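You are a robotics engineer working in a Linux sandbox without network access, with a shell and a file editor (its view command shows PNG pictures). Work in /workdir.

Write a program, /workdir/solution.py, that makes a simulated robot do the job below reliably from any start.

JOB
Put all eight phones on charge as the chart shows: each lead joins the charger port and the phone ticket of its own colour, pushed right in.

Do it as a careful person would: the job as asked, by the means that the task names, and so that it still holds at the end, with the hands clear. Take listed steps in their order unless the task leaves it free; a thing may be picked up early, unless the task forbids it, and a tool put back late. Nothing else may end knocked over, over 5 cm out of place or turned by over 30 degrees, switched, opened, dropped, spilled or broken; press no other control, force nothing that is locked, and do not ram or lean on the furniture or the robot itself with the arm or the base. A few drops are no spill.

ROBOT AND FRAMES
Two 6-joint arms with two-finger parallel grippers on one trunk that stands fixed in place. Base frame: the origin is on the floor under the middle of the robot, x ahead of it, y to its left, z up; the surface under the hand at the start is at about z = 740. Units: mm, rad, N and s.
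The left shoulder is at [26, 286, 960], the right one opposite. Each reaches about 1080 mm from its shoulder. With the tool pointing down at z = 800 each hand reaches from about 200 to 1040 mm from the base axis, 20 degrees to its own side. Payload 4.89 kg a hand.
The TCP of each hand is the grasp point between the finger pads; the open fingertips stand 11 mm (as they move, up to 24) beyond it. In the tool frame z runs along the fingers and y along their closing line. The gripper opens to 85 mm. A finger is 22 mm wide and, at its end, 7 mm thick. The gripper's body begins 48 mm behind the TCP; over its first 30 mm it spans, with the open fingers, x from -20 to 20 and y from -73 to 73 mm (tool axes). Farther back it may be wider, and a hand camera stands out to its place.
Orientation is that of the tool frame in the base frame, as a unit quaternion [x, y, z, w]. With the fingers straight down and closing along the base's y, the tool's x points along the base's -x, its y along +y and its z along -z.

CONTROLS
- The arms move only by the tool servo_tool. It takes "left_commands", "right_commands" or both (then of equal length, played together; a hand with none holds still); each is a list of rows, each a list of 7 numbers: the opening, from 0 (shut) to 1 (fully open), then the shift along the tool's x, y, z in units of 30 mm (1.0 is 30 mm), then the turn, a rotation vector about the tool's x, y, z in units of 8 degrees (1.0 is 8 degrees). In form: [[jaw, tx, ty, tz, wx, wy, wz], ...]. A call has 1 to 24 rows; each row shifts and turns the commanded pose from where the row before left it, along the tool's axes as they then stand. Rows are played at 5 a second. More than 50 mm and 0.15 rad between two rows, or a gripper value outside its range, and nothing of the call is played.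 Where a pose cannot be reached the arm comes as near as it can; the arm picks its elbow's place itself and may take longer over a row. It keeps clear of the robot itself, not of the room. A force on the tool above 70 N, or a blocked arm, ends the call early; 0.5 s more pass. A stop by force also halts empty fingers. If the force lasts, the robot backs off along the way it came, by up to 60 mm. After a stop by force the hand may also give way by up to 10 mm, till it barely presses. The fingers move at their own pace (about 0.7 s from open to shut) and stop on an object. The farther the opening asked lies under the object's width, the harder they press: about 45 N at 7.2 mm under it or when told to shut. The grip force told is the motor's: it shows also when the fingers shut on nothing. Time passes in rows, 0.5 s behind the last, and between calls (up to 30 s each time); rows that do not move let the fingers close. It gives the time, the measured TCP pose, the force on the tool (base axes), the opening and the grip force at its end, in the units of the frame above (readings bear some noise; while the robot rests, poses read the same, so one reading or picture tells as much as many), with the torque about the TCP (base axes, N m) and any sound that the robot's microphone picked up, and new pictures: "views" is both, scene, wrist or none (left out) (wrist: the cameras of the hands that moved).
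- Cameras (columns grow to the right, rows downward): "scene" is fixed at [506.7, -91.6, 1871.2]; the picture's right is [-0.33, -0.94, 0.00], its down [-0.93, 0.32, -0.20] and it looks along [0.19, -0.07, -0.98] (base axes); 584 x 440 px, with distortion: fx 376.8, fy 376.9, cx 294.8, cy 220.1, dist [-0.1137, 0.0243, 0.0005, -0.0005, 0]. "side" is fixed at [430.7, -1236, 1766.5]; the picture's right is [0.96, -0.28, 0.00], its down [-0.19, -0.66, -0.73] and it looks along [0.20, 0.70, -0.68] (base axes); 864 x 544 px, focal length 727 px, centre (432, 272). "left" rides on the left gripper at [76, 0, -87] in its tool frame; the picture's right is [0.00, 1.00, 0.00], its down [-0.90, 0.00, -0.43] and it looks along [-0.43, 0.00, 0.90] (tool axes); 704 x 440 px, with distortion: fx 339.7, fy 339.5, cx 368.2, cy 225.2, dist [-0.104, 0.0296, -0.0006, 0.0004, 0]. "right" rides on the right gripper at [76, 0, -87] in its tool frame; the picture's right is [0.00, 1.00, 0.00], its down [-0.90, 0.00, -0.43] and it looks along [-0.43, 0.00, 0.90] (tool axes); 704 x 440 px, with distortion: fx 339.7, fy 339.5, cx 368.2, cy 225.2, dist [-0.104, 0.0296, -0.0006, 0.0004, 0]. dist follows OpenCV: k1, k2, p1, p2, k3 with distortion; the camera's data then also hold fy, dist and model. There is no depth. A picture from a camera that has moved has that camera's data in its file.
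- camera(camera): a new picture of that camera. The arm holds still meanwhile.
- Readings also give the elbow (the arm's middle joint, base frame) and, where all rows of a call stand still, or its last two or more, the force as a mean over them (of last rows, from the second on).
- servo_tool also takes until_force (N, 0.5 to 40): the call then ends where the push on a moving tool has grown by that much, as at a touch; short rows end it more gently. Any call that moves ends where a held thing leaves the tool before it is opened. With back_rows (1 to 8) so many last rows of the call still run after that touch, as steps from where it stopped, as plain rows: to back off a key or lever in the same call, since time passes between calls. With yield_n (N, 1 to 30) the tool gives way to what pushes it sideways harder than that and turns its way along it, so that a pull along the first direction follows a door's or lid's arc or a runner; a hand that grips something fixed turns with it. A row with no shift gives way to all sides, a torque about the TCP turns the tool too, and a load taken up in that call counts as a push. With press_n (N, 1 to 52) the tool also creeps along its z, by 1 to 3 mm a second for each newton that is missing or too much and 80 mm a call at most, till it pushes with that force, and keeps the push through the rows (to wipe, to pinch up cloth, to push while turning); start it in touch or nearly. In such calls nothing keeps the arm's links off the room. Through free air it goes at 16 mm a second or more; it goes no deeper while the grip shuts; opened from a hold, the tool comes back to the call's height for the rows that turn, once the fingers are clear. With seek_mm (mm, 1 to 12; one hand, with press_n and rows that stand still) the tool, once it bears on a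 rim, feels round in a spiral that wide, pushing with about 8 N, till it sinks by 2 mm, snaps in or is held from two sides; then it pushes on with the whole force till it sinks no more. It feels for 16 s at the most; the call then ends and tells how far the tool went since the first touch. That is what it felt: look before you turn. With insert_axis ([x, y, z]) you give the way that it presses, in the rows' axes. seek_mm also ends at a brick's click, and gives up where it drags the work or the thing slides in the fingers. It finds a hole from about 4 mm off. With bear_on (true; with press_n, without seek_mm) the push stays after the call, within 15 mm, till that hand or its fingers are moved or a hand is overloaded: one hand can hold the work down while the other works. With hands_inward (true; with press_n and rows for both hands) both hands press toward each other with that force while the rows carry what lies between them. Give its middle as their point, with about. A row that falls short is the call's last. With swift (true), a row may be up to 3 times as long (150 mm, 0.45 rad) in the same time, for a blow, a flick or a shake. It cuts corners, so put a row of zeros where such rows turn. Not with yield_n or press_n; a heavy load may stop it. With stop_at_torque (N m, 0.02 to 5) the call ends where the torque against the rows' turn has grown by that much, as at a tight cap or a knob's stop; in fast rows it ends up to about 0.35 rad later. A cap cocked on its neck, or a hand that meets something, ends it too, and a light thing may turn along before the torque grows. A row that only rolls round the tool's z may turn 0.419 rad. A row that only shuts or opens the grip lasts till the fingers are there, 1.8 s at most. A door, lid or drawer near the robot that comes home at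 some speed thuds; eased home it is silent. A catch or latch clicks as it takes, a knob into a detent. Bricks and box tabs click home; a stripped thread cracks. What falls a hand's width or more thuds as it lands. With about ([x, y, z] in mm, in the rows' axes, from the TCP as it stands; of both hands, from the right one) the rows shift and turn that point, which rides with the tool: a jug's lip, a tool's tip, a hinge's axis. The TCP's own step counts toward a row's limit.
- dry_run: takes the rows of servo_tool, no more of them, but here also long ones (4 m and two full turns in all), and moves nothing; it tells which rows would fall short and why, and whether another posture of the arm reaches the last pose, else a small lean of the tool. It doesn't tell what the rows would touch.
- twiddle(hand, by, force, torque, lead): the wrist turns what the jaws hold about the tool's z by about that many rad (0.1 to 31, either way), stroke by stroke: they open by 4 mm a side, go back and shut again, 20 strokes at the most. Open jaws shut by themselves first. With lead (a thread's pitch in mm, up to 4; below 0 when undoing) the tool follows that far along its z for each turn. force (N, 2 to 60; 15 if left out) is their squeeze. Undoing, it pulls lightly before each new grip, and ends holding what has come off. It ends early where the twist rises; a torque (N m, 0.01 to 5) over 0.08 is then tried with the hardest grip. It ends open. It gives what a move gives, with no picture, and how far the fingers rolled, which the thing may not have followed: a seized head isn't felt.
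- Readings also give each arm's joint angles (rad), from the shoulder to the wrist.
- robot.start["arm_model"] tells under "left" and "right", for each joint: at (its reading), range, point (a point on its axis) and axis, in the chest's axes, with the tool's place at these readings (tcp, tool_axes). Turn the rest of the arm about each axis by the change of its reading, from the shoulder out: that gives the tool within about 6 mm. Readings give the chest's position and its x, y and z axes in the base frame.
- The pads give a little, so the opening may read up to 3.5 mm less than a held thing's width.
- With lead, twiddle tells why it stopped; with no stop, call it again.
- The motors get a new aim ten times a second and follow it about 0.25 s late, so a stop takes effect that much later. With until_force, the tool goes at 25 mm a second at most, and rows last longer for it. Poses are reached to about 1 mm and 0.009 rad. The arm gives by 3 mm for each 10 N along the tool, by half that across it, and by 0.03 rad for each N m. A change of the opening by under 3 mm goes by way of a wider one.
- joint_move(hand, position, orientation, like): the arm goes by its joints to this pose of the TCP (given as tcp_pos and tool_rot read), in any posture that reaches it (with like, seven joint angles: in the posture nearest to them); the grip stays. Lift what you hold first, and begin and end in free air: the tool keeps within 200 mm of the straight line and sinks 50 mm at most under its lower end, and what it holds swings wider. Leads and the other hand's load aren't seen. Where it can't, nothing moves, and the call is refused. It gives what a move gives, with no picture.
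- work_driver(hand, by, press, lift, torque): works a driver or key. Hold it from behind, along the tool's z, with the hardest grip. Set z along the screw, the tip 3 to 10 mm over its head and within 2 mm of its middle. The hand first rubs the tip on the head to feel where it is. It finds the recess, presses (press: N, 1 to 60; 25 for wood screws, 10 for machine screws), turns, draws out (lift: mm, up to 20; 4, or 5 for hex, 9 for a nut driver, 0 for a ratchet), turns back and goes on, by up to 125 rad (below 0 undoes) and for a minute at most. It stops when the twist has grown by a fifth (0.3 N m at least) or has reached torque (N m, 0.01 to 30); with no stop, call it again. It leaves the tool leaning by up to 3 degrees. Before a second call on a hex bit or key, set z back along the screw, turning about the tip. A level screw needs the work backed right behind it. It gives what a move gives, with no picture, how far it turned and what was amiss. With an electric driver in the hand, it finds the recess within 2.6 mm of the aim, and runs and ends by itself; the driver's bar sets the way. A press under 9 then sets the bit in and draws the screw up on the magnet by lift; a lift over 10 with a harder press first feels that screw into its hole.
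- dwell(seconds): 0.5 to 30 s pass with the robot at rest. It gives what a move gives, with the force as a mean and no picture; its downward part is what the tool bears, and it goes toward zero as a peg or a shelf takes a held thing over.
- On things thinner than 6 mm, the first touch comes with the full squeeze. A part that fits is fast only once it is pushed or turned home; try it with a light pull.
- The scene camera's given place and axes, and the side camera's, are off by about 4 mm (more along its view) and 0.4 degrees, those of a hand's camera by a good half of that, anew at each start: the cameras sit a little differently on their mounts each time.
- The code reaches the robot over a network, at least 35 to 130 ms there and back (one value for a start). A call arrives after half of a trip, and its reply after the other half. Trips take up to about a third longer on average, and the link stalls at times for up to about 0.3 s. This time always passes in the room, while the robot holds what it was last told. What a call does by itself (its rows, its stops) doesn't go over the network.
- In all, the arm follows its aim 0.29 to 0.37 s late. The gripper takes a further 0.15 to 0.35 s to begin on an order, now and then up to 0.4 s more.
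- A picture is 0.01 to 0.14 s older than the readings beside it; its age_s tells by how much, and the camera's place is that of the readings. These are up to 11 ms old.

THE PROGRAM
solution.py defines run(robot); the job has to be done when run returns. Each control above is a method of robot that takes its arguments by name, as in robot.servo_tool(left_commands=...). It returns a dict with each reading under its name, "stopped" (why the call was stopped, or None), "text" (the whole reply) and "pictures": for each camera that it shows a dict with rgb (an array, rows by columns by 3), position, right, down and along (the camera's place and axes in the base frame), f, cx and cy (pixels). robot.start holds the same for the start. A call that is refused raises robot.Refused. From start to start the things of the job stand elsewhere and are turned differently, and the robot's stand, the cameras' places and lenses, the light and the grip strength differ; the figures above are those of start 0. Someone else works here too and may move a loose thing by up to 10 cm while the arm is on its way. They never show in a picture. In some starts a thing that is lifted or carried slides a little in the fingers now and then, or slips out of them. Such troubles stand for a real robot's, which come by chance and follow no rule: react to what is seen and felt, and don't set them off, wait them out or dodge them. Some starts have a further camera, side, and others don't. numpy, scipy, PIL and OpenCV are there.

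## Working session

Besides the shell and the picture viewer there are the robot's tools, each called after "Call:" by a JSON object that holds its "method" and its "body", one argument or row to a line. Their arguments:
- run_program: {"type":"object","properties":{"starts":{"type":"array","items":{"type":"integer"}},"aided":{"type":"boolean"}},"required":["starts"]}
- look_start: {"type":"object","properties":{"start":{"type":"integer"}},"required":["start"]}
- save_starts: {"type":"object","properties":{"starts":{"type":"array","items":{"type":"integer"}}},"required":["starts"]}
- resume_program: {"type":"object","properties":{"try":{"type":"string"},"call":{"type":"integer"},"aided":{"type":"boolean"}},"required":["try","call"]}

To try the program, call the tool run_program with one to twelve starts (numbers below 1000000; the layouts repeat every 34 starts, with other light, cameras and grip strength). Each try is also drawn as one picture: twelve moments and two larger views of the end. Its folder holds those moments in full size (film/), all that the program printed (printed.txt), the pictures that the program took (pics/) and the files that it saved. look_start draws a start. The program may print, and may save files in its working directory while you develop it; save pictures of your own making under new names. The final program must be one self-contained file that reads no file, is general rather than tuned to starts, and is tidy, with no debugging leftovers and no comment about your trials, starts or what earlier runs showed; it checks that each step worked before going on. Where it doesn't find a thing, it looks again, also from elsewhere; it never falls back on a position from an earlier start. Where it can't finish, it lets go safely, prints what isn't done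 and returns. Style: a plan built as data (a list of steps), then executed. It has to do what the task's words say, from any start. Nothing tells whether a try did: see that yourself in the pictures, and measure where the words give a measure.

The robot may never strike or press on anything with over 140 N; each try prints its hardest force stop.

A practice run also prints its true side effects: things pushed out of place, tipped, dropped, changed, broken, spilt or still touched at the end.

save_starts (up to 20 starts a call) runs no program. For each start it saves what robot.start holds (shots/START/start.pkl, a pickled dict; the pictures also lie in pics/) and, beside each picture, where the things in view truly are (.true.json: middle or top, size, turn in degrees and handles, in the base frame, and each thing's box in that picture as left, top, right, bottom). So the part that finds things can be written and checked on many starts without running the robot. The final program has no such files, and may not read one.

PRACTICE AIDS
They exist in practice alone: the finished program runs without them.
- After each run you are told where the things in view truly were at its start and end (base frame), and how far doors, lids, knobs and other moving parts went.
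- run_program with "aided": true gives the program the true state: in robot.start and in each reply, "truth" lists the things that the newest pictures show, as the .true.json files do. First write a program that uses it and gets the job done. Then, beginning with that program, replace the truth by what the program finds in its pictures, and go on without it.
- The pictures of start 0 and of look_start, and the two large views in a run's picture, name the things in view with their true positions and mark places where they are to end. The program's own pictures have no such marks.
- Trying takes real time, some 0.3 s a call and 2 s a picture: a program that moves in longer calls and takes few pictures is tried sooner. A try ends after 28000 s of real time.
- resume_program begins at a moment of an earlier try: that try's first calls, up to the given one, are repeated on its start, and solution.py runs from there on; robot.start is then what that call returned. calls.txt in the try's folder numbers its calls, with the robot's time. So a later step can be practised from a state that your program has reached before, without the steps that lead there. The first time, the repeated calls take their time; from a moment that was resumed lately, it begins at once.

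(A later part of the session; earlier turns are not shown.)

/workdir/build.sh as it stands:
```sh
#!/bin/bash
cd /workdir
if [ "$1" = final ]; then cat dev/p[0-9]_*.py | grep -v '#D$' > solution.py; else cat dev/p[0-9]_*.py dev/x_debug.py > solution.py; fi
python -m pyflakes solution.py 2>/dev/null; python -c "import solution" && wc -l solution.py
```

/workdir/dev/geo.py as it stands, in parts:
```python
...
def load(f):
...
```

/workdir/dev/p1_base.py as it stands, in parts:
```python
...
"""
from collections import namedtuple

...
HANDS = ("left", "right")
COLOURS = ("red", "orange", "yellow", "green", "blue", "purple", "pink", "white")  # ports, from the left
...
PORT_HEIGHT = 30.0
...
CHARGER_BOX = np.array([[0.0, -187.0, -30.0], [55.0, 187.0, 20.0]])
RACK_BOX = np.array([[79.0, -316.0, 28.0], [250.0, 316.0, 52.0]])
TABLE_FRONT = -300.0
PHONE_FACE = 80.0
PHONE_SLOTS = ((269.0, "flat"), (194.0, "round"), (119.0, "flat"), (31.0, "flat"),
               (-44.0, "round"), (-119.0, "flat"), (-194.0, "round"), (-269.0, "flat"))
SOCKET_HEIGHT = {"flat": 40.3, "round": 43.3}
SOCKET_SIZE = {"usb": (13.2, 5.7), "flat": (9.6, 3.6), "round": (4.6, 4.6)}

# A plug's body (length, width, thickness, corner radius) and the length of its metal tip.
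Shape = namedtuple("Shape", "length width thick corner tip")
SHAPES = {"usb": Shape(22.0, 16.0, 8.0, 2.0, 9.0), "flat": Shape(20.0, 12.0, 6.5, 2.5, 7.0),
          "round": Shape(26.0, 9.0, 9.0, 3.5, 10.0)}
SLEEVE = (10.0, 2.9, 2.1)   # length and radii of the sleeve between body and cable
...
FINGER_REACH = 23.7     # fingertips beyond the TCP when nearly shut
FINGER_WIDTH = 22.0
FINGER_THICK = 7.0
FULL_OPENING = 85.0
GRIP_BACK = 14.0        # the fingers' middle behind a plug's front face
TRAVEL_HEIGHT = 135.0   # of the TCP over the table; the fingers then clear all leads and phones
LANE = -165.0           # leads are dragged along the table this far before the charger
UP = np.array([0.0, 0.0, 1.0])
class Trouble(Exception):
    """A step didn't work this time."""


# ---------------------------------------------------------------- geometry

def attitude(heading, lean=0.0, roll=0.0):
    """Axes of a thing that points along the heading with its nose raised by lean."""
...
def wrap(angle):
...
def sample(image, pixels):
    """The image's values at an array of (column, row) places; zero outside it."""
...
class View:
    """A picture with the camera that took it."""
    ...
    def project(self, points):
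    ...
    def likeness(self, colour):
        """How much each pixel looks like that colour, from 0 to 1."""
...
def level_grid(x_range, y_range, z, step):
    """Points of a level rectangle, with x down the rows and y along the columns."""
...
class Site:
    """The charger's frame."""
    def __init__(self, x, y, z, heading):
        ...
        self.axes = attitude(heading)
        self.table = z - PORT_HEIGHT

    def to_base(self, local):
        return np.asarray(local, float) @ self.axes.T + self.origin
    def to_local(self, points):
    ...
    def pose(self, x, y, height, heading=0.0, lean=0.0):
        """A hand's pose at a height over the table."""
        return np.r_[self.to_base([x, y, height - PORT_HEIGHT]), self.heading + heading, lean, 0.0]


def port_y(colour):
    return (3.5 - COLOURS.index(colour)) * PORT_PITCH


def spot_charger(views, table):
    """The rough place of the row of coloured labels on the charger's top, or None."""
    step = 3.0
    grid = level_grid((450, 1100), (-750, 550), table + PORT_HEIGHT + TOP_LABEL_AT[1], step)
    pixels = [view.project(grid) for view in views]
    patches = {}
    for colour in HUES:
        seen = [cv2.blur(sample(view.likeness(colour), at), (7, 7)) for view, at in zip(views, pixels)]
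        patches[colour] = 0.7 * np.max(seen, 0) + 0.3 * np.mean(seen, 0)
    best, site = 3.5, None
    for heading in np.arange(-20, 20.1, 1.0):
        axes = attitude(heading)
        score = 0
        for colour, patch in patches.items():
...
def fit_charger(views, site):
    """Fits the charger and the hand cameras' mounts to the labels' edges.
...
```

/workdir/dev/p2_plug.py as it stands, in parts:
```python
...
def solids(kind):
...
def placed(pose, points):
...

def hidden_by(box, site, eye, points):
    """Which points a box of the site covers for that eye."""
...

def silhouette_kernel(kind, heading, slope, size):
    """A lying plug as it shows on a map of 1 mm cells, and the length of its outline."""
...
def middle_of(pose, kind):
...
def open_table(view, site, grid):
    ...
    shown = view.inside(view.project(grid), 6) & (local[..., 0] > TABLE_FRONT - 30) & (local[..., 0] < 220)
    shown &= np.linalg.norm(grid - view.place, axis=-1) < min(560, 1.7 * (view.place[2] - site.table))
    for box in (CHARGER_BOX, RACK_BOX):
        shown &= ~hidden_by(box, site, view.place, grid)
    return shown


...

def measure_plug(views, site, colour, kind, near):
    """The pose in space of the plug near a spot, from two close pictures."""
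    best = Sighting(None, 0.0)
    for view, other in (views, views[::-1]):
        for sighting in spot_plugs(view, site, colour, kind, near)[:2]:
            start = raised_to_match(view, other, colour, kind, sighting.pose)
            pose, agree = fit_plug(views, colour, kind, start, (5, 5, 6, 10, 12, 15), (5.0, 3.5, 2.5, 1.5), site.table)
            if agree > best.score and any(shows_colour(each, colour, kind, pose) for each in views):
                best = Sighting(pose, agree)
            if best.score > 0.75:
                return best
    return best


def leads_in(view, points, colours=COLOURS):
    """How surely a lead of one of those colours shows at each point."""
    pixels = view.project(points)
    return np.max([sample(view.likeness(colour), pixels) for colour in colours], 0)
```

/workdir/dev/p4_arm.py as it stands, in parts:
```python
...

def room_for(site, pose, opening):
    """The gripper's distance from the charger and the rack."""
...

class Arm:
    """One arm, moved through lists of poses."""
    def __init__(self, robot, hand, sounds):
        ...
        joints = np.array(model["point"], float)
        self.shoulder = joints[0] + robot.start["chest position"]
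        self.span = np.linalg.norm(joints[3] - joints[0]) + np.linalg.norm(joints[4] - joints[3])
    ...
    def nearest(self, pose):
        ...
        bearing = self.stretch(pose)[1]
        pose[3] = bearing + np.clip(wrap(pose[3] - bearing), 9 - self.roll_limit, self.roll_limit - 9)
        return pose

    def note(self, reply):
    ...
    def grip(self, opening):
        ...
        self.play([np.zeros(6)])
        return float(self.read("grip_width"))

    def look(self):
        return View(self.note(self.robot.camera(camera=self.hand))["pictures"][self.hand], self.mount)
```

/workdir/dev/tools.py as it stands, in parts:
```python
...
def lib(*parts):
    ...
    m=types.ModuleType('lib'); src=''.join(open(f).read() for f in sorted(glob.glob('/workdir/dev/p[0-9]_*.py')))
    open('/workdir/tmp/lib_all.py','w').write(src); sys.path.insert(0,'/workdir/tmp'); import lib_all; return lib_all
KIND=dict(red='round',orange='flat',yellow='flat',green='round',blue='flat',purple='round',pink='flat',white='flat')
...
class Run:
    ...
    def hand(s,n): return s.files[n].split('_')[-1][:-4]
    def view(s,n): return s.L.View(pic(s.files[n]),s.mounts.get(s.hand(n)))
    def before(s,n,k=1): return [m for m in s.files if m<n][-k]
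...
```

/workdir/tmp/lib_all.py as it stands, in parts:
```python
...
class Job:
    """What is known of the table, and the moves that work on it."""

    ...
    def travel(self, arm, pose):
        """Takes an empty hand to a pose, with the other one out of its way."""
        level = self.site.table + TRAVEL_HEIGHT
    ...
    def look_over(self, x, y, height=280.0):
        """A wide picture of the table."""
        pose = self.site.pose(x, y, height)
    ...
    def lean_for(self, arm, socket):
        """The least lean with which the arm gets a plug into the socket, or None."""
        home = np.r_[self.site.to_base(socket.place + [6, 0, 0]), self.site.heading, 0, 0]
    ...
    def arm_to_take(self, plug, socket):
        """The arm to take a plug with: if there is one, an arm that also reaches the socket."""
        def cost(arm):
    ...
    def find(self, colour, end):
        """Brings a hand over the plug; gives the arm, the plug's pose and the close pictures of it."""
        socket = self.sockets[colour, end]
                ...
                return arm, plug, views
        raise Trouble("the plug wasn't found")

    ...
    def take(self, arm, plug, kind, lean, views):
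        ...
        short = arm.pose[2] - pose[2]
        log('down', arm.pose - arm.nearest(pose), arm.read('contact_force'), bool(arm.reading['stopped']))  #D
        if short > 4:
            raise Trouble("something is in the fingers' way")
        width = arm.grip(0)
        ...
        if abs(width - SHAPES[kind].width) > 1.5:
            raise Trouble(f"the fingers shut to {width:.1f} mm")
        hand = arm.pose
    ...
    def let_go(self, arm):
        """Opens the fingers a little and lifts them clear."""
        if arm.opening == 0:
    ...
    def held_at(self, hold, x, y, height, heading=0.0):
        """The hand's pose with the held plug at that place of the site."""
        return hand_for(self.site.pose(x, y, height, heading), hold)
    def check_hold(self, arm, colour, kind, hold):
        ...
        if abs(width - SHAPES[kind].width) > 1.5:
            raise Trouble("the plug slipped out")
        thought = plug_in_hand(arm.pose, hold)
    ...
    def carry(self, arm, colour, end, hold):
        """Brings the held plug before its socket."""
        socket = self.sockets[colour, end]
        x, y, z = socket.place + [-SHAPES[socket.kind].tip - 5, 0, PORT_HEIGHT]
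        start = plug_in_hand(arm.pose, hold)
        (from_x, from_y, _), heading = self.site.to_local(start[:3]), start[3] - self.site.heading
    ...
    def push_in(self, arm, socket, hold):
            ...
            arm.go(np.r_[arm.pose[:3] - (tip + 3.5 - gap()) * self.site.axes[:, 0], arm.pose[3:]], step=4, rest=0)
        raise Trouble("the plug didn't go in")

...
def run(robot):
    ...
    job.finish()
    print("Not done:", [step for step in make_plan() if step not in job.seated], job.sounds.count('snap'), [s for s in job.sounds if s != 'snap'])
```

View /workdir/tmp/a.png

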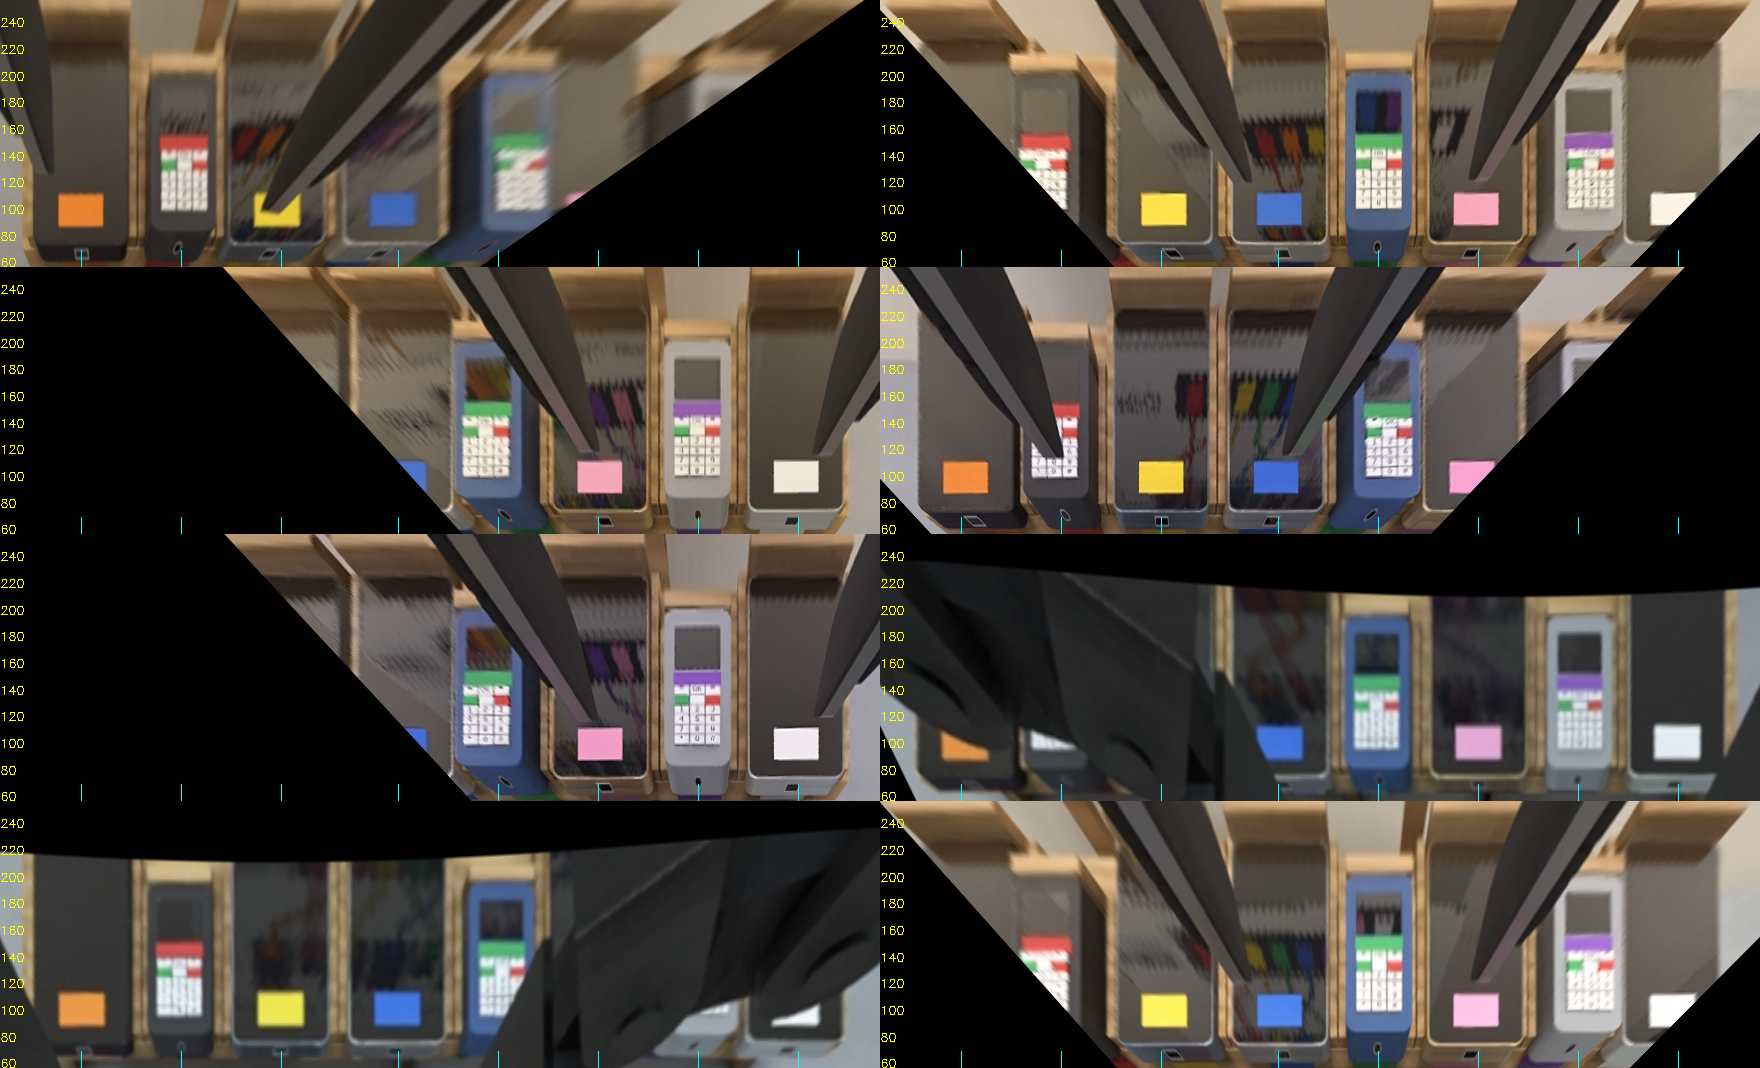

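```bash
cd /workdir; python - <<'E'
s=open('dev/p1_base.py').read()
def rep(a,b):
    global s
    assert s.count(a)==1,(a,s.count(a)); s=s.replace(a,b)
rep('''PHONE_SLOTS = ((269.0, "flat"), (194.0, "round"), (119.0, "flat"), (31.0, "flat"),
               (-44.0, "round"), (-119.0, "flat"), (-194.0, "round"), (-269.0, "flat"))
SOCKET_HEIGHT = {"flat": 40.3, "round": 43.3}
''','''SOCKET_HEIGHT = {"flat": 40.3, "round": 43.3}
TICKETS = {"flat": ((93.0, 111.0), 45.0), "round": ((144.0, 152.0), 51.0)}    # x range and z, by the phone's socket
TICKET_WIDTH = 33
''')
rep('Shape(26.0, 9.0, 9.0, 3.5, 10.0)','Shape(22.0, 9.0, 9.0, 2.5, 14.0)')
rep('''GRIP_BACK = 14.0 ''','''CAMERA_AT = (-75.7, 0.0, 87.4)      # from the TCP, with x along the heading and z up
FINGER_ROW = 255        # the fingers hide nothing above this row of a hand's picture
GRIP_BACK = 14.0 ''')
rep('''    """A step didn't work this time."""
''','''    """A step didn't work this time."""


class Stuck(Trouble):
    """A plug can't be taken where it lies."""
''')
rep('''        self.table = z - PORT_HEIGHT
''','''        self.table = z - PORT_HEIGHT
        self.boxes = {"charger": CHARGER_BOX, "rack": RACK_BOX}     # and each plug that is in its socket
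''')
rep('''        return np.r_[self.to_base([x, y, height - PORT_HEIGHT]), self.heading + heading, lean, 0.0]
''','''        return np.r_[self.to_base([x, y, height - PORT_HEIGHT]), self.heading + heading, lean, 0.0]

    def room_round(self, points):
        """The least distance of the points from the charger, the rack and the plugs in them."""
        local = self.to_local(points)
        return min(np.linalg.norm(np.maximum(np.maximum(low - local, local - high), 0), axis=-1).min()
                   for low, high in self.boxes.values())

    def hides(self, eye, points):
        """Which points those things cover for that eye."""
        start = self.to_local(eye)
        way = self.to_local(points) - start
        way = np.where(np.abs(way) < 1e-6, 1e-6, way)
        hidden = False
        for box in self.boxes.values():
            low, high = (box[0] - start) / way, (box[1] - start) / way
            enter, leave = np.minimum(low, high).max(-1), np.maximum(low, high).min(-1)
            hidden = hidden | (enter < leave) & (enter < 1) & (leave > 0)
        return hidden
''')
open('dev/p1_base.py','w').write(s)

s=open('dev/p2_plug.py').read()
i=s.index('def hidden_by'); j=s.index('def silhouette_kernel'); s=s[:i]+s[j:]
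rep('''    shown &= np.linalg.norm(grid - view.place, axis=-1) < min(560, 1.7 * (view.place[2] - site.table))
    for box in (CHARGER_BOX, RACK_BOX):
        shown &= ~hidden_by(box, site, view.place, grid)
    return shown
''','''    shown &= np.linalg.norm(grid - view.place, axis=-1) < min(560, 1.7 * (view.place[2] - site.table))
    return shown & ~site.hides(view.place, grid)
''')
i=s.index('def measure_plug')
s=s[:i]+'''def measure_plug(views, site, colour, kind, near):
    """The pose in space of the plug near a spot, from two close pictures. It lies flat unless they show otherwise."""
    best = Sighting(None, 0.0)
    for view, other in (views, views[::-1]):
        for sighting in spot_plugs(view, site, colour, kind, near)[:2]:
            flat = np.r_[sighting.pose[:2], site.table + SHAPES[kind].thick / 2, sighting.pose[3], 0, 0]
            fits = [Sighting(*fit_plug(views, colour, kind, flat, (5, 5, 0.02, 10, 0.05, 0.05)))]
            if fits[0].score < 0.85:
                start = raised_to_match(view, other, colour, kind, sighting.pose)
                pose, agree = fit_plug(views, colour, kind, start, (5, 5, 6, 10, 12, 20), (5.0, 3.5, 2.5, 1.5), site.table)
                fits.append(Sighting(pose, agree - 0.12))
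            for fit in fits:
                if fit.score > best.score and any(shows_colour(each, colour, kind, fit.pose) for each in views):
                    best = fit
            if best.score > 0.7:
                return best
    return best


# ---------------------------------------------------------------- the cables

def leads_through(views, points, colours=COLOURS, spared=None):
    """How surely a lead of those colours runs through each point: it has to show there in every picture.

    spared is the kind and pose of a plug that doesn't count.
    """
    seen = []
    for view in views:
        pixels, counts = view.project(points), np.ones(view.size[::-1], np.float32)
        for corners in solids(spared[0]) if spared else ():
            hull = cv2.convexHull(np.round(view.project(placed(spared[1], corners))).astype(np.int32))
            cv2.polylines(cv2.fillConvexPoly(counts, hull, 0.0), [hull], True, 0.0, 5)
        seen.append([sample(view.likeness(colour) * counts, pixels) for colour in colours])
    return np.min(seen, 0).max(0)


def crowding(views, grid, spared=None):
    """How much lies at each point of a level grid, with the leads that hang over it counting less."""
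    heights, weights = (0, 10, 19, 28, 37, 46, 55), (1.0, 0.4, 0.3, 0.3, 0.2, 0.2, 0.2)
    return sum(weight * leads_through(views, grid + height * UP, spared=spared) for height, weight in zip(heights, weights))


def cable_stretches(views, site, colour, near):
    """Poses on fairly straight and level stretches of a lead round a spot, heading toward that spot."""
    found = []
    for height in np.arange(2.0, 75.0, 3.0):
        grid = level_grid(near[0] + np.array([-170, 130]), near[1] + np.array([-170, 170]), site.table + height, 1.5)
        points = grid[leads_through(views, grid, [colour]) > 0.5]
        found.append(points[~np.any([site.hides(view.place, points) for view in views], 0)])
    points = np.vstack(found)
    stretches = []
    for point in points[np.unique(np.round(points / 7), axis=0, return_index=True)[1]]:
        around = points[np.linalg.norm(points - point, axis=1) < 13]
        if len(around) < 20:
            continue
        middle = around.mean(0)
        spread, axes = np.linalg.eigh(np.cov(around.T * [[1], [1], [0.5]]))
        along = axes[:, 2] * np.sign(axes[:2, 2] @ (near - middle)[:2] + 1e-9)
        if spread[2] > 30 and spread[1] < 6 and abs(along[2]) < 0.3:
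            stretches.append(np.r_[middle, np.degrees(np.arctan2(along[1], along[0])), 0, 0])
    return stretches
'''
open('dev/p2_plug.py','w').write(s)

s=open('dev/p3_phone.py').read()
s+='''

def find_phones(views, site):
    """Each colour's phone, found by its ticket, with the socket before that ticket."""
    y_range = (-420.0, 420.0)
    ys = np.arange(*y_range, 1.0)
    ticket = np.r_[np.full(6, -0.5 / 12), np.full(TICKET_WIDTH, 1 / TICKET_WIDTH), np.full(6, -0.5 / 12)]
    sockets = {}
    for colour in COLOURS:
        free = np.all([np.abs(ys - socket.place[1]) > 50 for socket in sockets.values()], 0)
        options = []
        for kind, (x_range, z) in TICKETS.items():
            strip = site.to_base(level_grid(x_range, y_range, z, 1.0))
            shown = np.max([np.convolve(sample(view.likeness(colour), view.project(strip)).mean(0), ticket, "same")
                            for view in views], 0) * free
            rough = Socket(np.array([PHONE_FACE, ys[shown.argmax()], SOCKET_HEIGHT[kind]]), kind)
            if shown.max() > 0.4:
                socket, contrast = fit_socket(views, site, rough, (3, 6, 0))
                options.append((shown.max() * contrast, socket))
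        log('phone', colour, [(round(float(q), 2), s.kind, s.place.round(1).tolist()) for q, s in options])  #D
        quality, sockets[colour] = max(options, key=lambda option: option[0], default=(0, None))
        if quality < 0.4:
            raise Trouble(f"the {colour} phone wasn't found")
    return sockets
'''
open('dev/p3_phone.py','w').write(s)

s=open('dev/p4_arm.py').read()
i=s.index('def room_for'); j=s.index('class Arm'); s=s[:i]+s[j:]
rep('''        pose[3] = bearing + np.clip(wrap(pose[3] - bearing), 9 - self.roll_limit, self.roll_limit - 9)
        return pose
''','''        pose[3] = bearing + np.clip(pose[3] - bearing, 9 - self.roll_limit, self.roll_limit - 9)
        return pose

    def unwound(self, pose):
        """The same pose, with its heading counted the way that the wrist turns to it."""
        bearing = self.stretch(pose)[1]
        return np.r_[pose[:3], bearing + wrap(pose[3] - bearing), pose[4:]]
''')
rep('''        return View(self.note(self.robot.camera(camera=self.hand))["pictures"][self.hand], self.mount)
''','''        """A picture, placed by the hand's own pose."""
        picture = self.note(self.robot.camera(camera=self.hand))["pictures"][self.hand]
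        return View(dict(picture, position=placed(self.pose, CAMERA_AT)), self.mount)
''')
open('dev/p4_arm.py','w').write(s)

s=open('dev/tools.py').read()
rep("    def view(s,n): return s.L.View(pic(s.files[n]),s.mounts.get(s.hand(n)))","    def view(s,n): return s.L.View(dict(pic(s.files[n]),position=s.L.placed(s.tool(n),s.L.CAMERA_AT)),s.mounts.get(s.hand(n)))")
rep("import lib_all; return lib_all","import lib_all; lib_all.log=lambda *a: print('   ',*a) if os.environ.get('V') else None; return lib_all")
open('dev/tools.py','w').write(s)
E
cat > dev/p5_job.py <<'E'


# ---------------------------------------------------------------- the job

# Hand poses (x, y, height, heading, lean) and places (x, y) for pictures, in the site's frame.
CHARGER_VIEWS = {"left": ((-70, 230, 150, -50, 10), (30, 230, 135, -10, 30), (-60, 130, 135, 20, 25)),
                 "right": ((-60, 60, 135, -40, 10), (30, 110, 135, 0, 30), (30, -30, 135, 0, 30),
                           (30, -200, 135, 0, 30), (-60, -120, 135, 45, 10))}
TABLE_VIEWS = ((-190, -380), (-190, -130), (-190, 130), (-190, 380), (-40, 380), (-40, -380), (-190, 600), (-190, -600))
SEARCH = ((0, 0), (0, 1.8), (0, -1.8), (1.8, 0), (-1.8, 0), (0, 3.6), (0, -3.6))   # sideways and up, at a socket
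OTHER_END = {"charger": "phone", "phone": "charger"}


class Job:
    """What is known of the table, and the moves that work on it."""

    def __init__(self, robot):
        self.robot = robot
        self.sounds = []
        self.arms = [Arm(robot, hand, self.sounds) for hand in HANDS]
        self.site = None
        self.sockets = {}       # this and the next three go by (colour, end)
        self.seated = set()
        self.expected = {}      # where a plug was last seen or left
        self.first_seen = {}
        self.views = []         # the latest wide pictures

    def loc(self, pose):  #D
        return None if pose is None else np.r_[self.site.to_local(pose[:3]) + [0, 0, 30], pose[3:]]  #D

    # ------------------------------------------------------------ getting about

    def travel(self, arm, pose):
        """Takes an empty hand to a pose, with the other one out of its way."""
        level = self.site.table + TRAVEL_HEIGHT
        for other in self.arms:
            if other is not arm and np.linalg.norm(other.pose[:3] - other.rest[:3]) > 20:
                other.travel(other.rest, level)
        self.arms.sort(key=lambda each: each is not arm)
        arm.travel(pose, level)

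    def picture_from(self, pose):
        """A picture by the arm at work, or by the other if that gets much nearer to the pose."""
        def shortfall(arm):
            return np.linalg.norm(arm.nearest(pose)[:2] - pose[:2]) + (0 if arm is self.arms[0] else 35)
        arm = min(self.arms, key=shortfall)
        self.travel(arm, pose)
        return arm.look()

    def look_over(self, x, y, height=280.0):
        """A wide picture of the table."""
        self.views = self.views[-7:] + [self.picture_from(self.site.pose(x, y, height))]
        return self.views[-1]

    def clutter(self, colours=COLOURS):
        """A grid over the table before the charger, and how many leads the latest pictures show round each point."""
        grid = level_grid((TABLE_FRONT, 0.0), (-600.0, 600.0), 3 - PORT_HEIGHT, 2.0)
        points, leads = self.site.to_base(grid), np.full(grid.shape[:2], 0.04, np.float32)
        for view in self.views:
            shown = open_table(view, self.site, points) & (view.project(points)[..., 1] < FINGER_ROW)
            leads[shown] = leads_through([view], points, colours)[shown]
        return grid, cv2.GaussianBlur(leads, (0, 0), 9.0)

    def free_spot(self, wish, allowed):
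        """A clear place (x, y) for a plug, not far from the wished one."""
        grid, leads = self.clutter()
        x, y = grid[..., 0], grid[..., 1]
        cost = 2500 * leads + np.hypot(x - wish[0], y - wish[1]) + 1e4 * ~((x > -235) & (x < -140) & allowed(x, y))
        return grid[np.unravel_index(cost.argmin(), cost.shape)][:2]

    # ------------------------------------------------------------ the survey

    def locate_charger(self):
        """Finds the charger roughly, from the first pictures or else from new ones."""
        pictures = self.robot.start["pictures"]
        table = self.robot.start["chest position"][2] - 220
        self.site = spot_charger([View(pictures[name]) for name in ("left", "right", "scene")], table)
        if self.site is None:
            self.site = Site(*self.arms[0].shoulder[:1] + 600, 0, table + PORT_HEIGHT, 0)
            self.site = spot_charger([self.look_over(0, y, 330) for y in (300, 0, -300)], table)
            self.views = []
        if self.site is None:
            raise Trouble("the charger wasn't found")

    def measure_sockets(self):
        """Measures the charger, the hands' cameras and the phones from close by."""
        views = {}
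        for arm in sorted(self.arms, key=lambda each: each.hand):
            views[arm.hand] = []
            for place in CHARGER_VIEWS[arm.hand]:
                self.travel(arm, self.site.pose(*place))
                views[arm.hand].append(arm.look())
        self.site, mounts, agree = fit_charger(views, self.site)
        log('site', self.site.origin, self.site.heading, agree, mounts)  #D
        if agree < 0.5:
            raise Trouble("the charger's labels weren't seen clearly")
        for arm in self.arms:
            arm.mount = mounts[arm.hand]
        for colour, socket in find_phones(views["left"] + views["right"], self.site).items():
            self.sockets[colour, "charger"] = Socket(np.array([0.0, port_y(colour), 0.0]), "usb")
            self.sockets[colour, "phone"] = socket

    def survey_leads(self):
        """Notes where each lead's USB plug seems to lie."""
        views = [self.look_over(*place) for place in TABLE_VIEWS[:4]]
        for colour in COLOURS:
            found = [sighting for view in views for sighting in spot_plugs(view, self.site, colour, "usb")]
            if found:
                self.first_seen[colour, "charger"] = max(found, key=lambda sighting: sighting.score)

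    # ------------------------------------------------------------ finding a plug

    def sightings(self, colour, end):
        """Where the plug may be: where it was seen or left, then wherever new pictures show it."""
        kind = self.sockets[colour, end].kind
        if (colour, end) in self.first_seen:
            sighting = self.first_seen.pop((colour, end))
            self.expected[colour, end] = sighting.pose[:3]
            yield sighting
        x, y, _ = self.site.to_local(self.expected.get((colour, end), self.site.to_base([LANE, port_y(colour), 0])))
        places = sorted(TABLE_VIEWS, key=lambda place: np.hypot(place[0] - x, place[1] - y))
        tied = (colour, OTHER_END[end]) in self.seated
        for index, place in enumerate([(min(x, 0) + 15, y, 230)] + places[:2 if tied else 8]):
            found = spot_plugs(self.look_over(*place), self.site, colour, kind)
            yield from [sighting for sighting in found[:2] if sighting.score > (0.55 if index else 0.45)]

    def lean_for(self, arm, socket):
        """The least lean with which the arm gets a plug into the socket, or None."""
        home = np.r_[self.site.to_base(socket.place + [6, 0, 0]), self.site.heading, 0, 0]
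        return next((lean for lean in (0, 6, 12, 18) if arm.reaches(raised(hand_for(home, hold_at(lean)), 15))), None)

    def arm_to_take(self, plug, socket):
        """The arm to take a plug with: if there is one, an arm that also reaches the socket."""
        def cost(arm):
            lean = self.lean_for(arm, socket)
            pose = raised(arm.unwound(hand_for(plug, hold_at(lean or 0))), 40)
            short = np.abs(arm.nearest(pose) - pose)
            return 100 * short[:2].sum() + 2 * short[3] + (60 if lean is None else lean)
        return min(self.arms, key=cost)

    def find(self, colour, end):
        """Brings a hand over the plug; gives the arm, the plug's pose and the close pictures of it."""
        socket = self.sockets[colour, end]
        tried = []
        for rough in self.sightings(colour, end):
            near = middle_of(rough.pose, socket.kind)
            if any(np.linalg.norm(near - other) < 12 for other in tried):
                continue
            tried.append(near)
            arm = self.arm_to_take(rough.pose, socket)
            arm.opening = SHAPES[socket.kind].width + 10
            above = arm.unwound(np.r_[near[:2], self.site.table + TRAVEL_HEIGHT, rough.pose[3], 0, 0])
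            views = []
            for ahead, aside in ((0, 40), (12, -30)):
                self.travel(arm, np.r_[placed(above, [ahead, aside, 0]), above[3:]])
                views.append(arm.look())
            plug, agree = measure_plug(views, self.site, colour, socket.kind, near)
            log('sight', arm.hand, self.loc(rough.pose), rough.score, '->', self.loc(plug), agree)  #D
            if agree > 0.3:
                self.expected[colour, end] = plug[:3]
            if agree > 0.5:
                return arm, arm.unwound(plug), views
        raise Stuck("the plug wasn't found")

    # ------------------------------------------------------------ taking it

    def plan_grip(self, arm, plug, kind, lean, views):
        """The hand's pose and opening that best keep the fingers clear of other leads, and how much is in their way."""
        half = SHAPES[kind].width / 2
        if not -35 < plug[4] < 25 or (kind != "round" and abs(plug[5]) > 40):
            raise Stuck("the plug stands askew")
        lean = float(np.clip(-plug[4], lean, 18))
        over_table = placed(plug, [-GRIP_BACK, 0, 0])[2] - self.site.table
        depth = min(6.0, over_table - 0.8 - FINGER_WIDTH / 2 * abs(np.sin(np.radians(plug[4] + lean))))
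        grid = level_grid((-32, 2), (-24, 24.5), over_table - 2, 1.0)
        x, y = grid[..., 0], grid[..., 1]
        things = crowding(views, placed(np.r_[plug[:2], self.site.table, plug[3], 0, 0], grid), (kind, plug))
        options = []
        for back, left, right in product((GRIP_BACK, GRIP_BACK + 3), (5.0, 3.5, 2.5), (5.0, 3.5, 2.5)):
            pose = hand_for(plug, hold_at(lean, depth, back))
            pose[:3] = placed(pose, [0, (left - right) / 2, 0])
            opening = 2 * half + left + right
            if arm.reaches(pose) and self.site.room_round(placed(pose, gripper_hull(opening))) > 2:
                swept = (np.abs(x + back) <= FINGER_WIDTH / 2 + 1) & (np.abs(y) > half)
                crowd = things[swept & (y <= half + left + FINGER_THICK + 1) & (y >= -half - right - FINGER_THICK - 1)].sum()
                options.append((crowd + back - 2 * (left + right), pose, opening, crowd))
        if not options:
            raise Stuck("there is no room to grip the plug")
        return min(options, key=lambda option: option[0])[1:]

    def reach_down(self, arm, pose, opening, slack):
        """Lowers the open fingers to a pose and shuts them; gives the width of what they hold."""
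        arm.opening = opening
        arm.go(raised(pose, max(40, self.site.table + 120 - pose[2])), raised(pose, 14))
        arm.move(pose, step=3, until_force=5)
        log('down', arm.pose - pose, arm.read('contact_force'), bool(arm.reading['stopped']))  #D
        if arm.pose[2] - pose[2] > slack:
            raise Stuck("something is in the fingers' way")
        return arm.grip(0)

    def take(self, arm, plug, kind, lean, views, bold):
        """Grips the plug, if bold even among other leads; gives the hold."""
        pose, opening, crowd = self.plan_grip(arm, plug, kind, lean, views)
        log('grip', self.loc(pose), opening, crowd)  #D
        if crowd > 60 and not bold:
            raise Stuck("other leads crowd the plug")
        width = self.reach_down(arm, pose, opening, 3.2)
        log('width', width, arm.read('contact_force'))  #D
        if width < 2:
            raise Trouble("the fingers shut on nothing")
        if abs(width - SHAPES[kind].width) > 1.6:
            raise Stuck(f"the fingers shut to {width:.1f} mm")
        hand = arm.pose
        return Hold((plug[:3] - hand[:3]) @ attitude(*hand[3:]) * [1, 0, 1], hand[4] - plug[4])

    def let_go(self, arm):
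        """Opens the fingers a little and lifts them clear."""
        if arm.opening == 0:
            arm.grip(float(arm.read("grip_width")) + 9)
        if arm.pose[2] < self.site.table + TRAVEL_HEIGHT - 20:
            arm.move(raised(arm.pose, self.site.table + TRAVEL_HEIGHT - arm.pose[2]), step=30)

    # ------------------------------------------------------------ freeing a plug

    def plan_pinch(self, views, colour, near):
        """The arm, pose and opening for pinching a lead's cable in a clear place not far from a spot."""
        centre = np.r_[near[:2], self.site.table + 2, 0, 0, 0]
        things = crowding(views, placed(centre, level_grid((-200, 200), (-200, 200), 0.0, 1.5)))
        options = []
        for stretch, skew in product(cable_stretches(views, self.site, colour, near), (0, 20, -20, 40, -40)):
            distance = np.linalg.norm(stretch[:2] - near[:2])
            opening = 14 + FINGER_WIDTH * np.tan(np.radians(abs(skew)))
            pose = stretch + [0, 0, 0, skew, 0, 0]
            pose[2] = max(stretch[2] - 8, self.site.table + 0.6) + FINGER_REACH
            swept = level_grid((-12, 12.1), (-opening / 2 - 8, opening / 2 + 8.1), 0.0, 1.5)
            beside = np.abs(swept @ attitude(-skew)[:, 1]) > 4.5
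            crowd = 2.25 * sample(things, (placed(pose, swept) - centre[:3] + 200)[..., 1::-1] / 1.5)[beside].sum()
            cost = 2 * crowd + abs(distance - 50) + abs(skew) + 0.5 * (stretch[2] - self.site.table)
            options.append((cost, pose, opening, crowd))
        for cost, pose, opening, crowd in sorted(options, key=lambda option: option[0]):
            if self.site.room_round(placed(pose, gripper_hull(opening))) > 3:
                for arm in self.arms:
                    pose = arm.unwound(pose)
                    if np.allclose(arm.nearest(raised(pose, 30)), raised(pose, 30)):
                        log('pinch', arm.hand, self.loc(pose), opening, 'cost', cost, crowd, len(options))  #D
                        return arm, pose, opening
        raise Trouble("the cable can't be pinched either")

    def shift_lead(self, colour, end):
        """Draws a lead by its cable, so that its plug comes to lie in a clear place."""
        near = self.expected.get((colour, end), self.site.to_base([LANE, port_y(colour), 0]))
        x, y, _ = self.site.to_local(near)
        views = [self.look_over(min(x - 50, -90) + ahead, y + aside, 250) for ahead, aside in ((-50, 0), (30, 65), (30, -65))]
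        arm, pose, opening = self.plan_pinch(views, colour, near)
        self.travel(arm, raised(pose, self.site.table + TRAVEL_HEIGHT - pose[2]))
        try:
            width = self.reach_down(arm, pose, opening, 4.0)
            log('pinched', width)  #D
            if width < 0.8:
                raise Trouble("the fingers missed the cable")
            lead = np.linalg.norm(near[:2] - pose[:2])
            start, heading = self.site.to_local(pose[:3]), pose[3] - self.site.heading
            if (colour, OTHER_END[end]) in self.seated:
                port = port_y(colour)
                side = np.sign(y - port) if abs(y - port) > 60 else np.sign(heading)
                spot = self.free_spot((LANE, port + 110 * side), lambda _, at: np.abs(at - port - 100 * side) < 50)
                heading, lead = heading + wrap(100 * side - heading), min(lead, 80)
            else:
                spot = self.free_spot((min(x, LANE), y), lambda along, at: np.hypot(along - x, at - y) > 45)
            goal = np.clip(spot - lead * attitude(heading)[:2, 0], (TABLE_FRONT + 35, -900), (-130, 900))
            log('drag to', spot, goal, heading)  #D
            self.expected[colour, end] = self.site.to_base([*spot, 0])
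            height = max(start[2] + PORT_HEIGHT, FINGER_REACH + 14)
            back = placed(raised(pose, height - pose[2] + self.site.table), [-25, 0, 0])
            way = [np.r_[back, pose[3:]]] if self.site.room_round(placed(np.r_[back, pose[3:]], gripper_hull(4))) > 3 else []
            arm.move(raised(pose, height - pose[2] + self.site.table), *way, self.site.pose(*goal, height, heading),
                     self.site.pose(*goal, FINGER_REACH + 5, heading), step=10, turn=3, until_force=6)
            log('dragged', self.loc(arm.pose), arm.reading['stopped'])  #D
        finally:
            self.let_go(arm)

    # ------------------------------------------------------------ carrying it

    def held_at(self, hold, x, y, height, heading=0.0):
        """The hand's pose with the held plug at that place of the site."""
        return hand_for(self.site.pose(x, y, height, heading), hold)

    def check_hold(self, arm, colour, kind, hold):
        """The hold as the hand's camera shows it, in case the plug slid."""
        if abs(arm.read("grip_width") - SHAPES[kind].width) > 2:
            raise Trouble("the plug slipped out")
        hand, thought = arm.pose, plug_in_hand(arm.pose, hold)
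        seen, agree = fit_plug([arm.look()], colour, kind, thought, (3, 1, 2, 1, 6, 1), (6.0, 4.0, 2.5, 1.5))
        log('hold', hold.offset, hold.lean, 'seen', (seen[:3] - thought[:3]) @ attitude(*thought[3:]), seen[3:] - thought[3:], agree)  #D
        return hold

    def put_down(self, arm, hold, kind, x, y):
        """Lays the held plug on the table, pointing sideways as a dragged one does."""
        start = self.site.to_local(plug_in_hand(arm.pose, hold)[:3])
        heading, height = arm.pose[3] - self.site.heading, max(62, start[2] + PORT_HEIGHT + 10)
        arm.go(self.held_at(hold, min(start[0], 55), start[1], height, heading),
               self.held_at(hold, min(x, start[0]), start[1], height, heading),
               self.held_at(hold, x, y, 62, heading), self.held_at(hold, x, y, 16, heading), step=35)
        arm.move(self.held_at(hold, x, y, SHAPES[kind].thick / 2 + 1, heading), step=4, until_force=5)

    def carry(self, arm, colour, end, hold):
        """Brings the held plug before its socket.

        A loose lead is drawn along the lane from the side, which leaves its other plug out in the open.
        """
        socket = self.sockets[colour, end]
        x, y, z = socket.place + [-SHAPES[socket.kind].tip - 5, 0, PORT_HEIGHT]
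        start = plug_in_hand(arm.pose, hold)
        (from_x, from_y, _), heading = self.site.to_local(start[:3]), start[3] - self.site.heading
        if (colour, OTHER_END[end]) in self.seated:
            way = [(from_x, from_y, 95, heading), (min(x - 30, -30), y, 100)]
            last = (x - 8, y, z + 20)
        else:
            side = np.sign(from_y - y if abs(from_y - y) > 150 or abs(heading) < 30 else heading)
            way = [(from_x, from_y, 62, heading)]
            if from_x > LANE + 60:
                way.append((LANE + 40, from_y, 62, heading))
            if side * (from_y - y) < 190:
                way.append((LANE, y + 210 * side, 55, heading))
            way.append((LANE, y, 55))
            last = (x - 12, y, 55)
            self.expected[colour, OTHER_END[end]] = self.site.to_base([LANE + 15, y + 60 * side, 0])
        arm.go(*[self.held_at(hold, *place) for place in way], step=35)
        hold = self.check_hold(arm, colour, socket.kind, hold)
        arm.go(self.held_at(hold, *last), self.held_at(hold, x, y, z), step=30)
        return hold

    # ------------------------------------------------------------ pushing it in

    def push_in(self, arm, socket, hold):
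        """Pushes the plug till it snaps home, trying round the hole where it meets the rim; tells whether it did."""
        tip = SHAPES[socket.kind].tip
        x, y, z = socket.place + [0, 0, PORT_HEIGHT]
        way_in = np.r_[self.site.axes[:, 0], 0, 0, 0]

        def gap():
            return x - self.site.to_local(plug_in_hand(arm.pose, hold)[:3])[0]

        for aside, up in SEARCH:
            ready = self.held_at(hold, x - tip - 4, y + aside, z + up)
            if np.linalg.norm((arm.pose - ready)[1:3]) > 0.5:
                arm.go(ready)
            log('ready', (aside, up), (arm.pose - ready))  #D
            if (aside, up) == (0, 0): arm.look()  #D
            heard = len(self.sounds)
            for force in (16, 26):
                arm.move(arm.pose + (gap() + 4) * way_in, step=1.5, until_force=force)
                log('push', gap(), arm.read('contact_force'), self.sounds[heard:], bool(arm.reading['stopped']))  #D
                if any("snap" in sound for sound in self.sounds[heard:]):
                    return True
                if gap() > tip - 2.5:
                    break
            arm.go(arm.pose - (tip + 4 - gap()) * way_in, step=4)
        return False

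    # ------------------------------------------------------------ the steps

    def seat(self, colour, end, bold):
        """Takes one plug to its socket and pushes it in; or lays it where the other arm, which reaches the socket, gets it."""
        socket = self.sockets[colour, end]
        arm, plug, views = self.find(colour, end)
        lean = self.lean_for(arm, socket)
        try:
            hold = self.take(arm, plug, socket.kind, lean or 0, views, bold)
            try:
                if lean is None:
                    middle = self.site.to_local([0, 0, 0])[1]
                    self.put_down(arm, hold, socket.kind, *self.free_spot((LANE - 30, middle), lambda _, y: abs(y - middle) < 90))
                    raise Trouble("the plug was laid ready for the other arm")
                hold = self.carry(arm, colour, end, hold)
                if not self.push_in(arm, socket, hold):
                    port = port_y(colour)
                    self.put_down(arm, hold, socket.kind, *self.free_spot((LANE, port), lambda _, y: abs(y - port) < 120))
                    raise Trouble("the plug didn't go in")
            finally:
                self.expected[colour, end] = plug_in_hand(arm.pose, hold)[:3]
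        finally:
            self.let_go(arm)
        self.seated.add((colour, end))
        half = np.array([0, SHAPES[socket.kind].width / 2, SHAPES[socket.kind].thick / 2])
        self.site.boxes[colour, end] = socket.place + np.array([[-SHAPES[socket.kind].length - SLEEVE[0], 0, 0] - half, half])

    def connect(self, colour, end):
        """Plugs in one end of a lead, freeing the plug first where that is needed."""
        bold = False
        for _ in range(5):
            log('==', colour, end)  #D
            try:
                return self.seat(colour, end, bold)
            except Stuck as trouble:
                log('TROUBLE', trouble)  #D
                try:
                    self.shift_lead(colour, end)
                except Trouble as trouble:
                    log('TROUBLE', trouble)  #D
                    bold = True
            except Trouble as trouble:
                log('TROUBLE', trouble)  #D

    def finish(self):
        for arm in self.arms:
            arm.travel(arm.rest, self.site.table + TRAVEL_HEIGHT)


def make_plan():
    ends = [(colour, end) for colour in ("orange", "yellow", "pink", "white", "purple", "red") for end in ("charger", "phone")]
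    return ends + [("green", "charger"), ("blue", "charger"), ("green", "phone"), ("blue", "phone")]


def run(robot):
    robot = Spy(robot)  #D
    job = Job(robot)
    job.locate_charger()
    job.measure_sockets()
    job.survey_leads()
    for colour, end in make_plan():
        if end == "charger" or (colour, "charger") in job.seated:
            job.connect(colour, end)
    job.look_over(-60, 130, 200), job.look_over(-60, -130, 200)  #D
    job.finish()
    print("Not done:", [step for step in make_plan() if step not in job.seated], job.sounds.count('snap'), [s for s in job.sounds if s != 'snap'])
E
sed -i 's/^from collections import namedtuple/from collections import namedtuple\nfrom itertools import product/' dev/p1_base.py
./build.sh
cat > tmp/e5.py <<'E'
import sys,time; sys.path.insert(0,'/workdir/dev')
from tools import *
L=lib(); globals().update(vars(L))
np.set_printoptions(suppress=True,linewidth=200,precision=1)
import types
for s in (0,7,8,2):
    R=Run(f'010_start{s}',L); ns=[n for n in R.files if n<=18]
    V={h:[R.view(n) for n in ns if R.hand(n)==h] for h in HANDS}
    site,R.mounts,ag=fit_charger(V,Site(*R.site.origin[:2],770,0)); t=time.time()
    ph=find_phones(V['left']+V['right'],site); print(s,{c[:3]:(k.kind[0],*k.place.round(1).tolist()) for c,k in ph.items()},time.time()-t)
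    job=Job(types.SimpleNamespace(start=pickle.load(open(f'shots/{s}/start.pkl','rb')))); job.site=site
    for l in R.lines:
        if ' == ' in l: c,end=l.split()[-2:]
        if ' sight ' in l and s in(0,8):
            n=int(l.split()[1][1:]); r=nums(re.search(r'\[(.*?)\]',l)[1]); kind='usb' if end=='charger' else KIND[c]
            r[:3]=site.to_base(r[:3]-[0,0,30]); vs=[R.view(R.before(n)),R.view(n)]; t=time.time()
            p,ag=measure_plug(vs,site,c,kind,middle_of(r,kind)); o=''
            if p is not None:
                try: o=job.plan_grip(job.arms[R.hand(n)=='right'],p,kind,0,vs)[1:]; o='%.0f %.0f'%o
                except Trouble as e: o=e
            print('  ',n,c,end,job.loc(p),'%.2f'%ag,o,'%.1fs'%(time.time()-t))
E
python tmp/e5.py
```

```text
1261 solution.py
0 {'red': ('r', 80.0, 194.0, 43.3), 'ora': ('f', 80.0, 269.2, 40.3), 'yel': ('f', 79.8, 119.2, 40.3), 'gre': ('r', 79.8, -44.0, 43.3), 'blu': ('f', 79.8, 31.2, 40.3), 'pur': ('r', 79.8, -193.8, 43.3), 'pin': ('f', 79.7, -118.6, 40.3), 'whi': ('f', 80.3, -269.5, 40.3)} 3.1177334785461426
   30 orange charger [ 26.9 265.5   4.   66.8  -0.   -0. ] 0.95 there is no room to grip the plug 1.6s
   35 orange charger [ 27.1 265.6   4.   66.7  -0.   -0. ] 0.92 there is no room to grip the plug 1.6s
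   40 red charger [-175.4  374.9    4.    79.6   -0.     0. ] 0.99 24 289 1.5s
   57 red phone [-171.7  251.1    4.5  119.5   -0.    -0. ] 0.99 19 0 1.4s
   73 yellow charger [ -77.9 -197.1    4.   -86.1   -0.     0. ] 0.91 24 270 1.7s
   90 yellow phone [-121.1  -27.2    3.3  -95.4   -0.    -0. ] 0.90 20 143 1.2s
   106 white charger [-103.  -440.2    4.   -60.1   -0.     0. ] 0.81 24 110 2.2s
   124 white phone [-160.1 -263.4    3.3 -113.3   -0.     0. ] 0.86 22 0 1.0s
   145 pink charger [-220.1  -94.5    4.  -116.9   -0.    -0. ] 0.98 24 208 1.3s
   167 pink phone [-149.9 -188.     3.3 -114.9   -0.    -0. ] 0.96 22 0 1.0s
   182 purple charger [-150.4   22.     4.   124.1   -0.     0. ] 0.36 26 2 1.0s
   188 purple charger [-188.2  -20.1    4.   150.6   -0.    -0. ] 0.98 24 31 1.3s
   205 purple phone [-43.    0.4   4.5  59.9  -0.   -0. ] 0.98 19 17 1.4s
   240 green charger [   2.9 -479.2    4.   -60.9   -0.     0. ] 0.97 24 280 1.4s
   258 green phone [-181.7  -70.9    4.5 -123.7    0.    -0. ] 0.94 19 0 1.0s
   274 blue charger [-98.9 448.2   4.   98.2  -0.   -0. ] 0.99 24 303 1.5s
   292 blue phone [-169.8   68.4    3.3  118.4   -0.    -0. ] 0.98 22 0 1.0s
7 {'red': ('r', 80.0, 194.3, 43.3), 'ora': ('f', 80.0, 269.3, 40.3), 'yel': ('f', 80.0, 119.2, 40.3), 'gre': ('r', 79.8, -44.0, 43.3), 'blu': ('f', 79.8, 31.0, 40.3), 'pur': ('r', 79.7, -193.8, 43.3), 'pin': ('f', 79.7, -119.0, 40.3), 'whi': ('f', 79.7, -269.0, 40.3)} 1.940641164779663
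8 {'red': ('r', 80.2, 194.3, 43.3), 'ora': ('f', 80.3, 269.5, 40.3), 'yel': ('f', 80.2, 119.2, 40.3), 'gre': ('r', 79.8, -43.8, 43.3), 'blu': ('f', 80.0, 31.2, 40.3), 'pur': ('r', 79.8, -194.0, 43.3), 'pin': ('f', 79.8, -118.8, 40.3), 'whi': ('f', 80.7, -269.7, 40.3)} 2.28277587890625
   31 orange charger [-105.8  107.1    4.   114.7   -0.    -0. ] 0.97 24 268 1.4s
   54 orange phone [-13.6  71.6   3.3  -2.7  -0.   -0. ] 0.75 20 3 1.7s
   70 red charger [  3.4 397.5   4.   54.3  -0.   -0. ] 1.00 24 284 1.4s
   77 red charger [  2.2 398.1   4.   54.   -0.    0. ] 0.99 24 266 1.4s
   98 red phone [-145.   248.4    4.5  109.9   -0.    -0. ] 0.98 16 225 1.1s
   114 yellow charger [ -46.8 -254.9    4.   -86.5   -0.    -0. ] 0.99 24 230 1.3s
   131 yellow phone [-108.6  -82.6    3.3  -63.2   -0.    -0. ] 0.90 22 88 0.9s
   146 white charger [-202.5 -450.3    4.   -88.6   -0.     0. ] 0.77 24 285 1.8s
   164 white phone [-192.6 -265.5    3.3 -120.5   -0.    -0. ] 0.93 22 0 1.0s
   180 pink charger [-127.8 -213.1    4.   -76.9    0.    -0. ] 0.98 24 293 1.7s
   198 pink phone [ -22.8 -157.7    3.3  -44.9   -0.    -0. ] 0.86 there is no room to grip the plug 1.3s
   205 pink phone [ -23.  -158.     3.3  -44.2   -0.    -0. ] 0.95 there is no room to grip the plug 1.5s
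   210 purple charger [-196.   136.     4.    96.7   -0.    -0. ] 0.99 24 196 0.9s
   227 purple phone [-152.2   38.     4.5  110.3    0.     0. ] 0.99 19 0 0.9s
   242 green charger [ -36.6 -467.5    4.   -82.1    0.    -0. ] 0.99 24 292 1.5s
   260 green phone [-181.2  -73.3    4.5 -122.5    0.    -0. ] 0.98 16 55 1.3s
   276 blue charger [-232.1  279.4    4.   121.    -0.     0. ] 0.99 24 244 1.3s
   283 blue charger [-231.9  279.4    4.   121.3   -0.    -0. ] 0.97 24 226 1.4s
2 {'red': ('r', 79.5, 194.0, 43.3), 'ora': ('f', 79.8, 268.8, 40.3), 'yel': ('f', 79.8, 119.0, 40.3), 'gre': ('r', 79.8, -44.0, 43.3), 'blu': ('f', 79.8, 31.0, 40.3), 'pur': ('r', 80.0, -194.0, 43.3), 'pin': ('f', 80.0, -119.0, 40.3), 'whi': ('f', 80.0, -269.3, 40.3)} 2.0096380710601807
```

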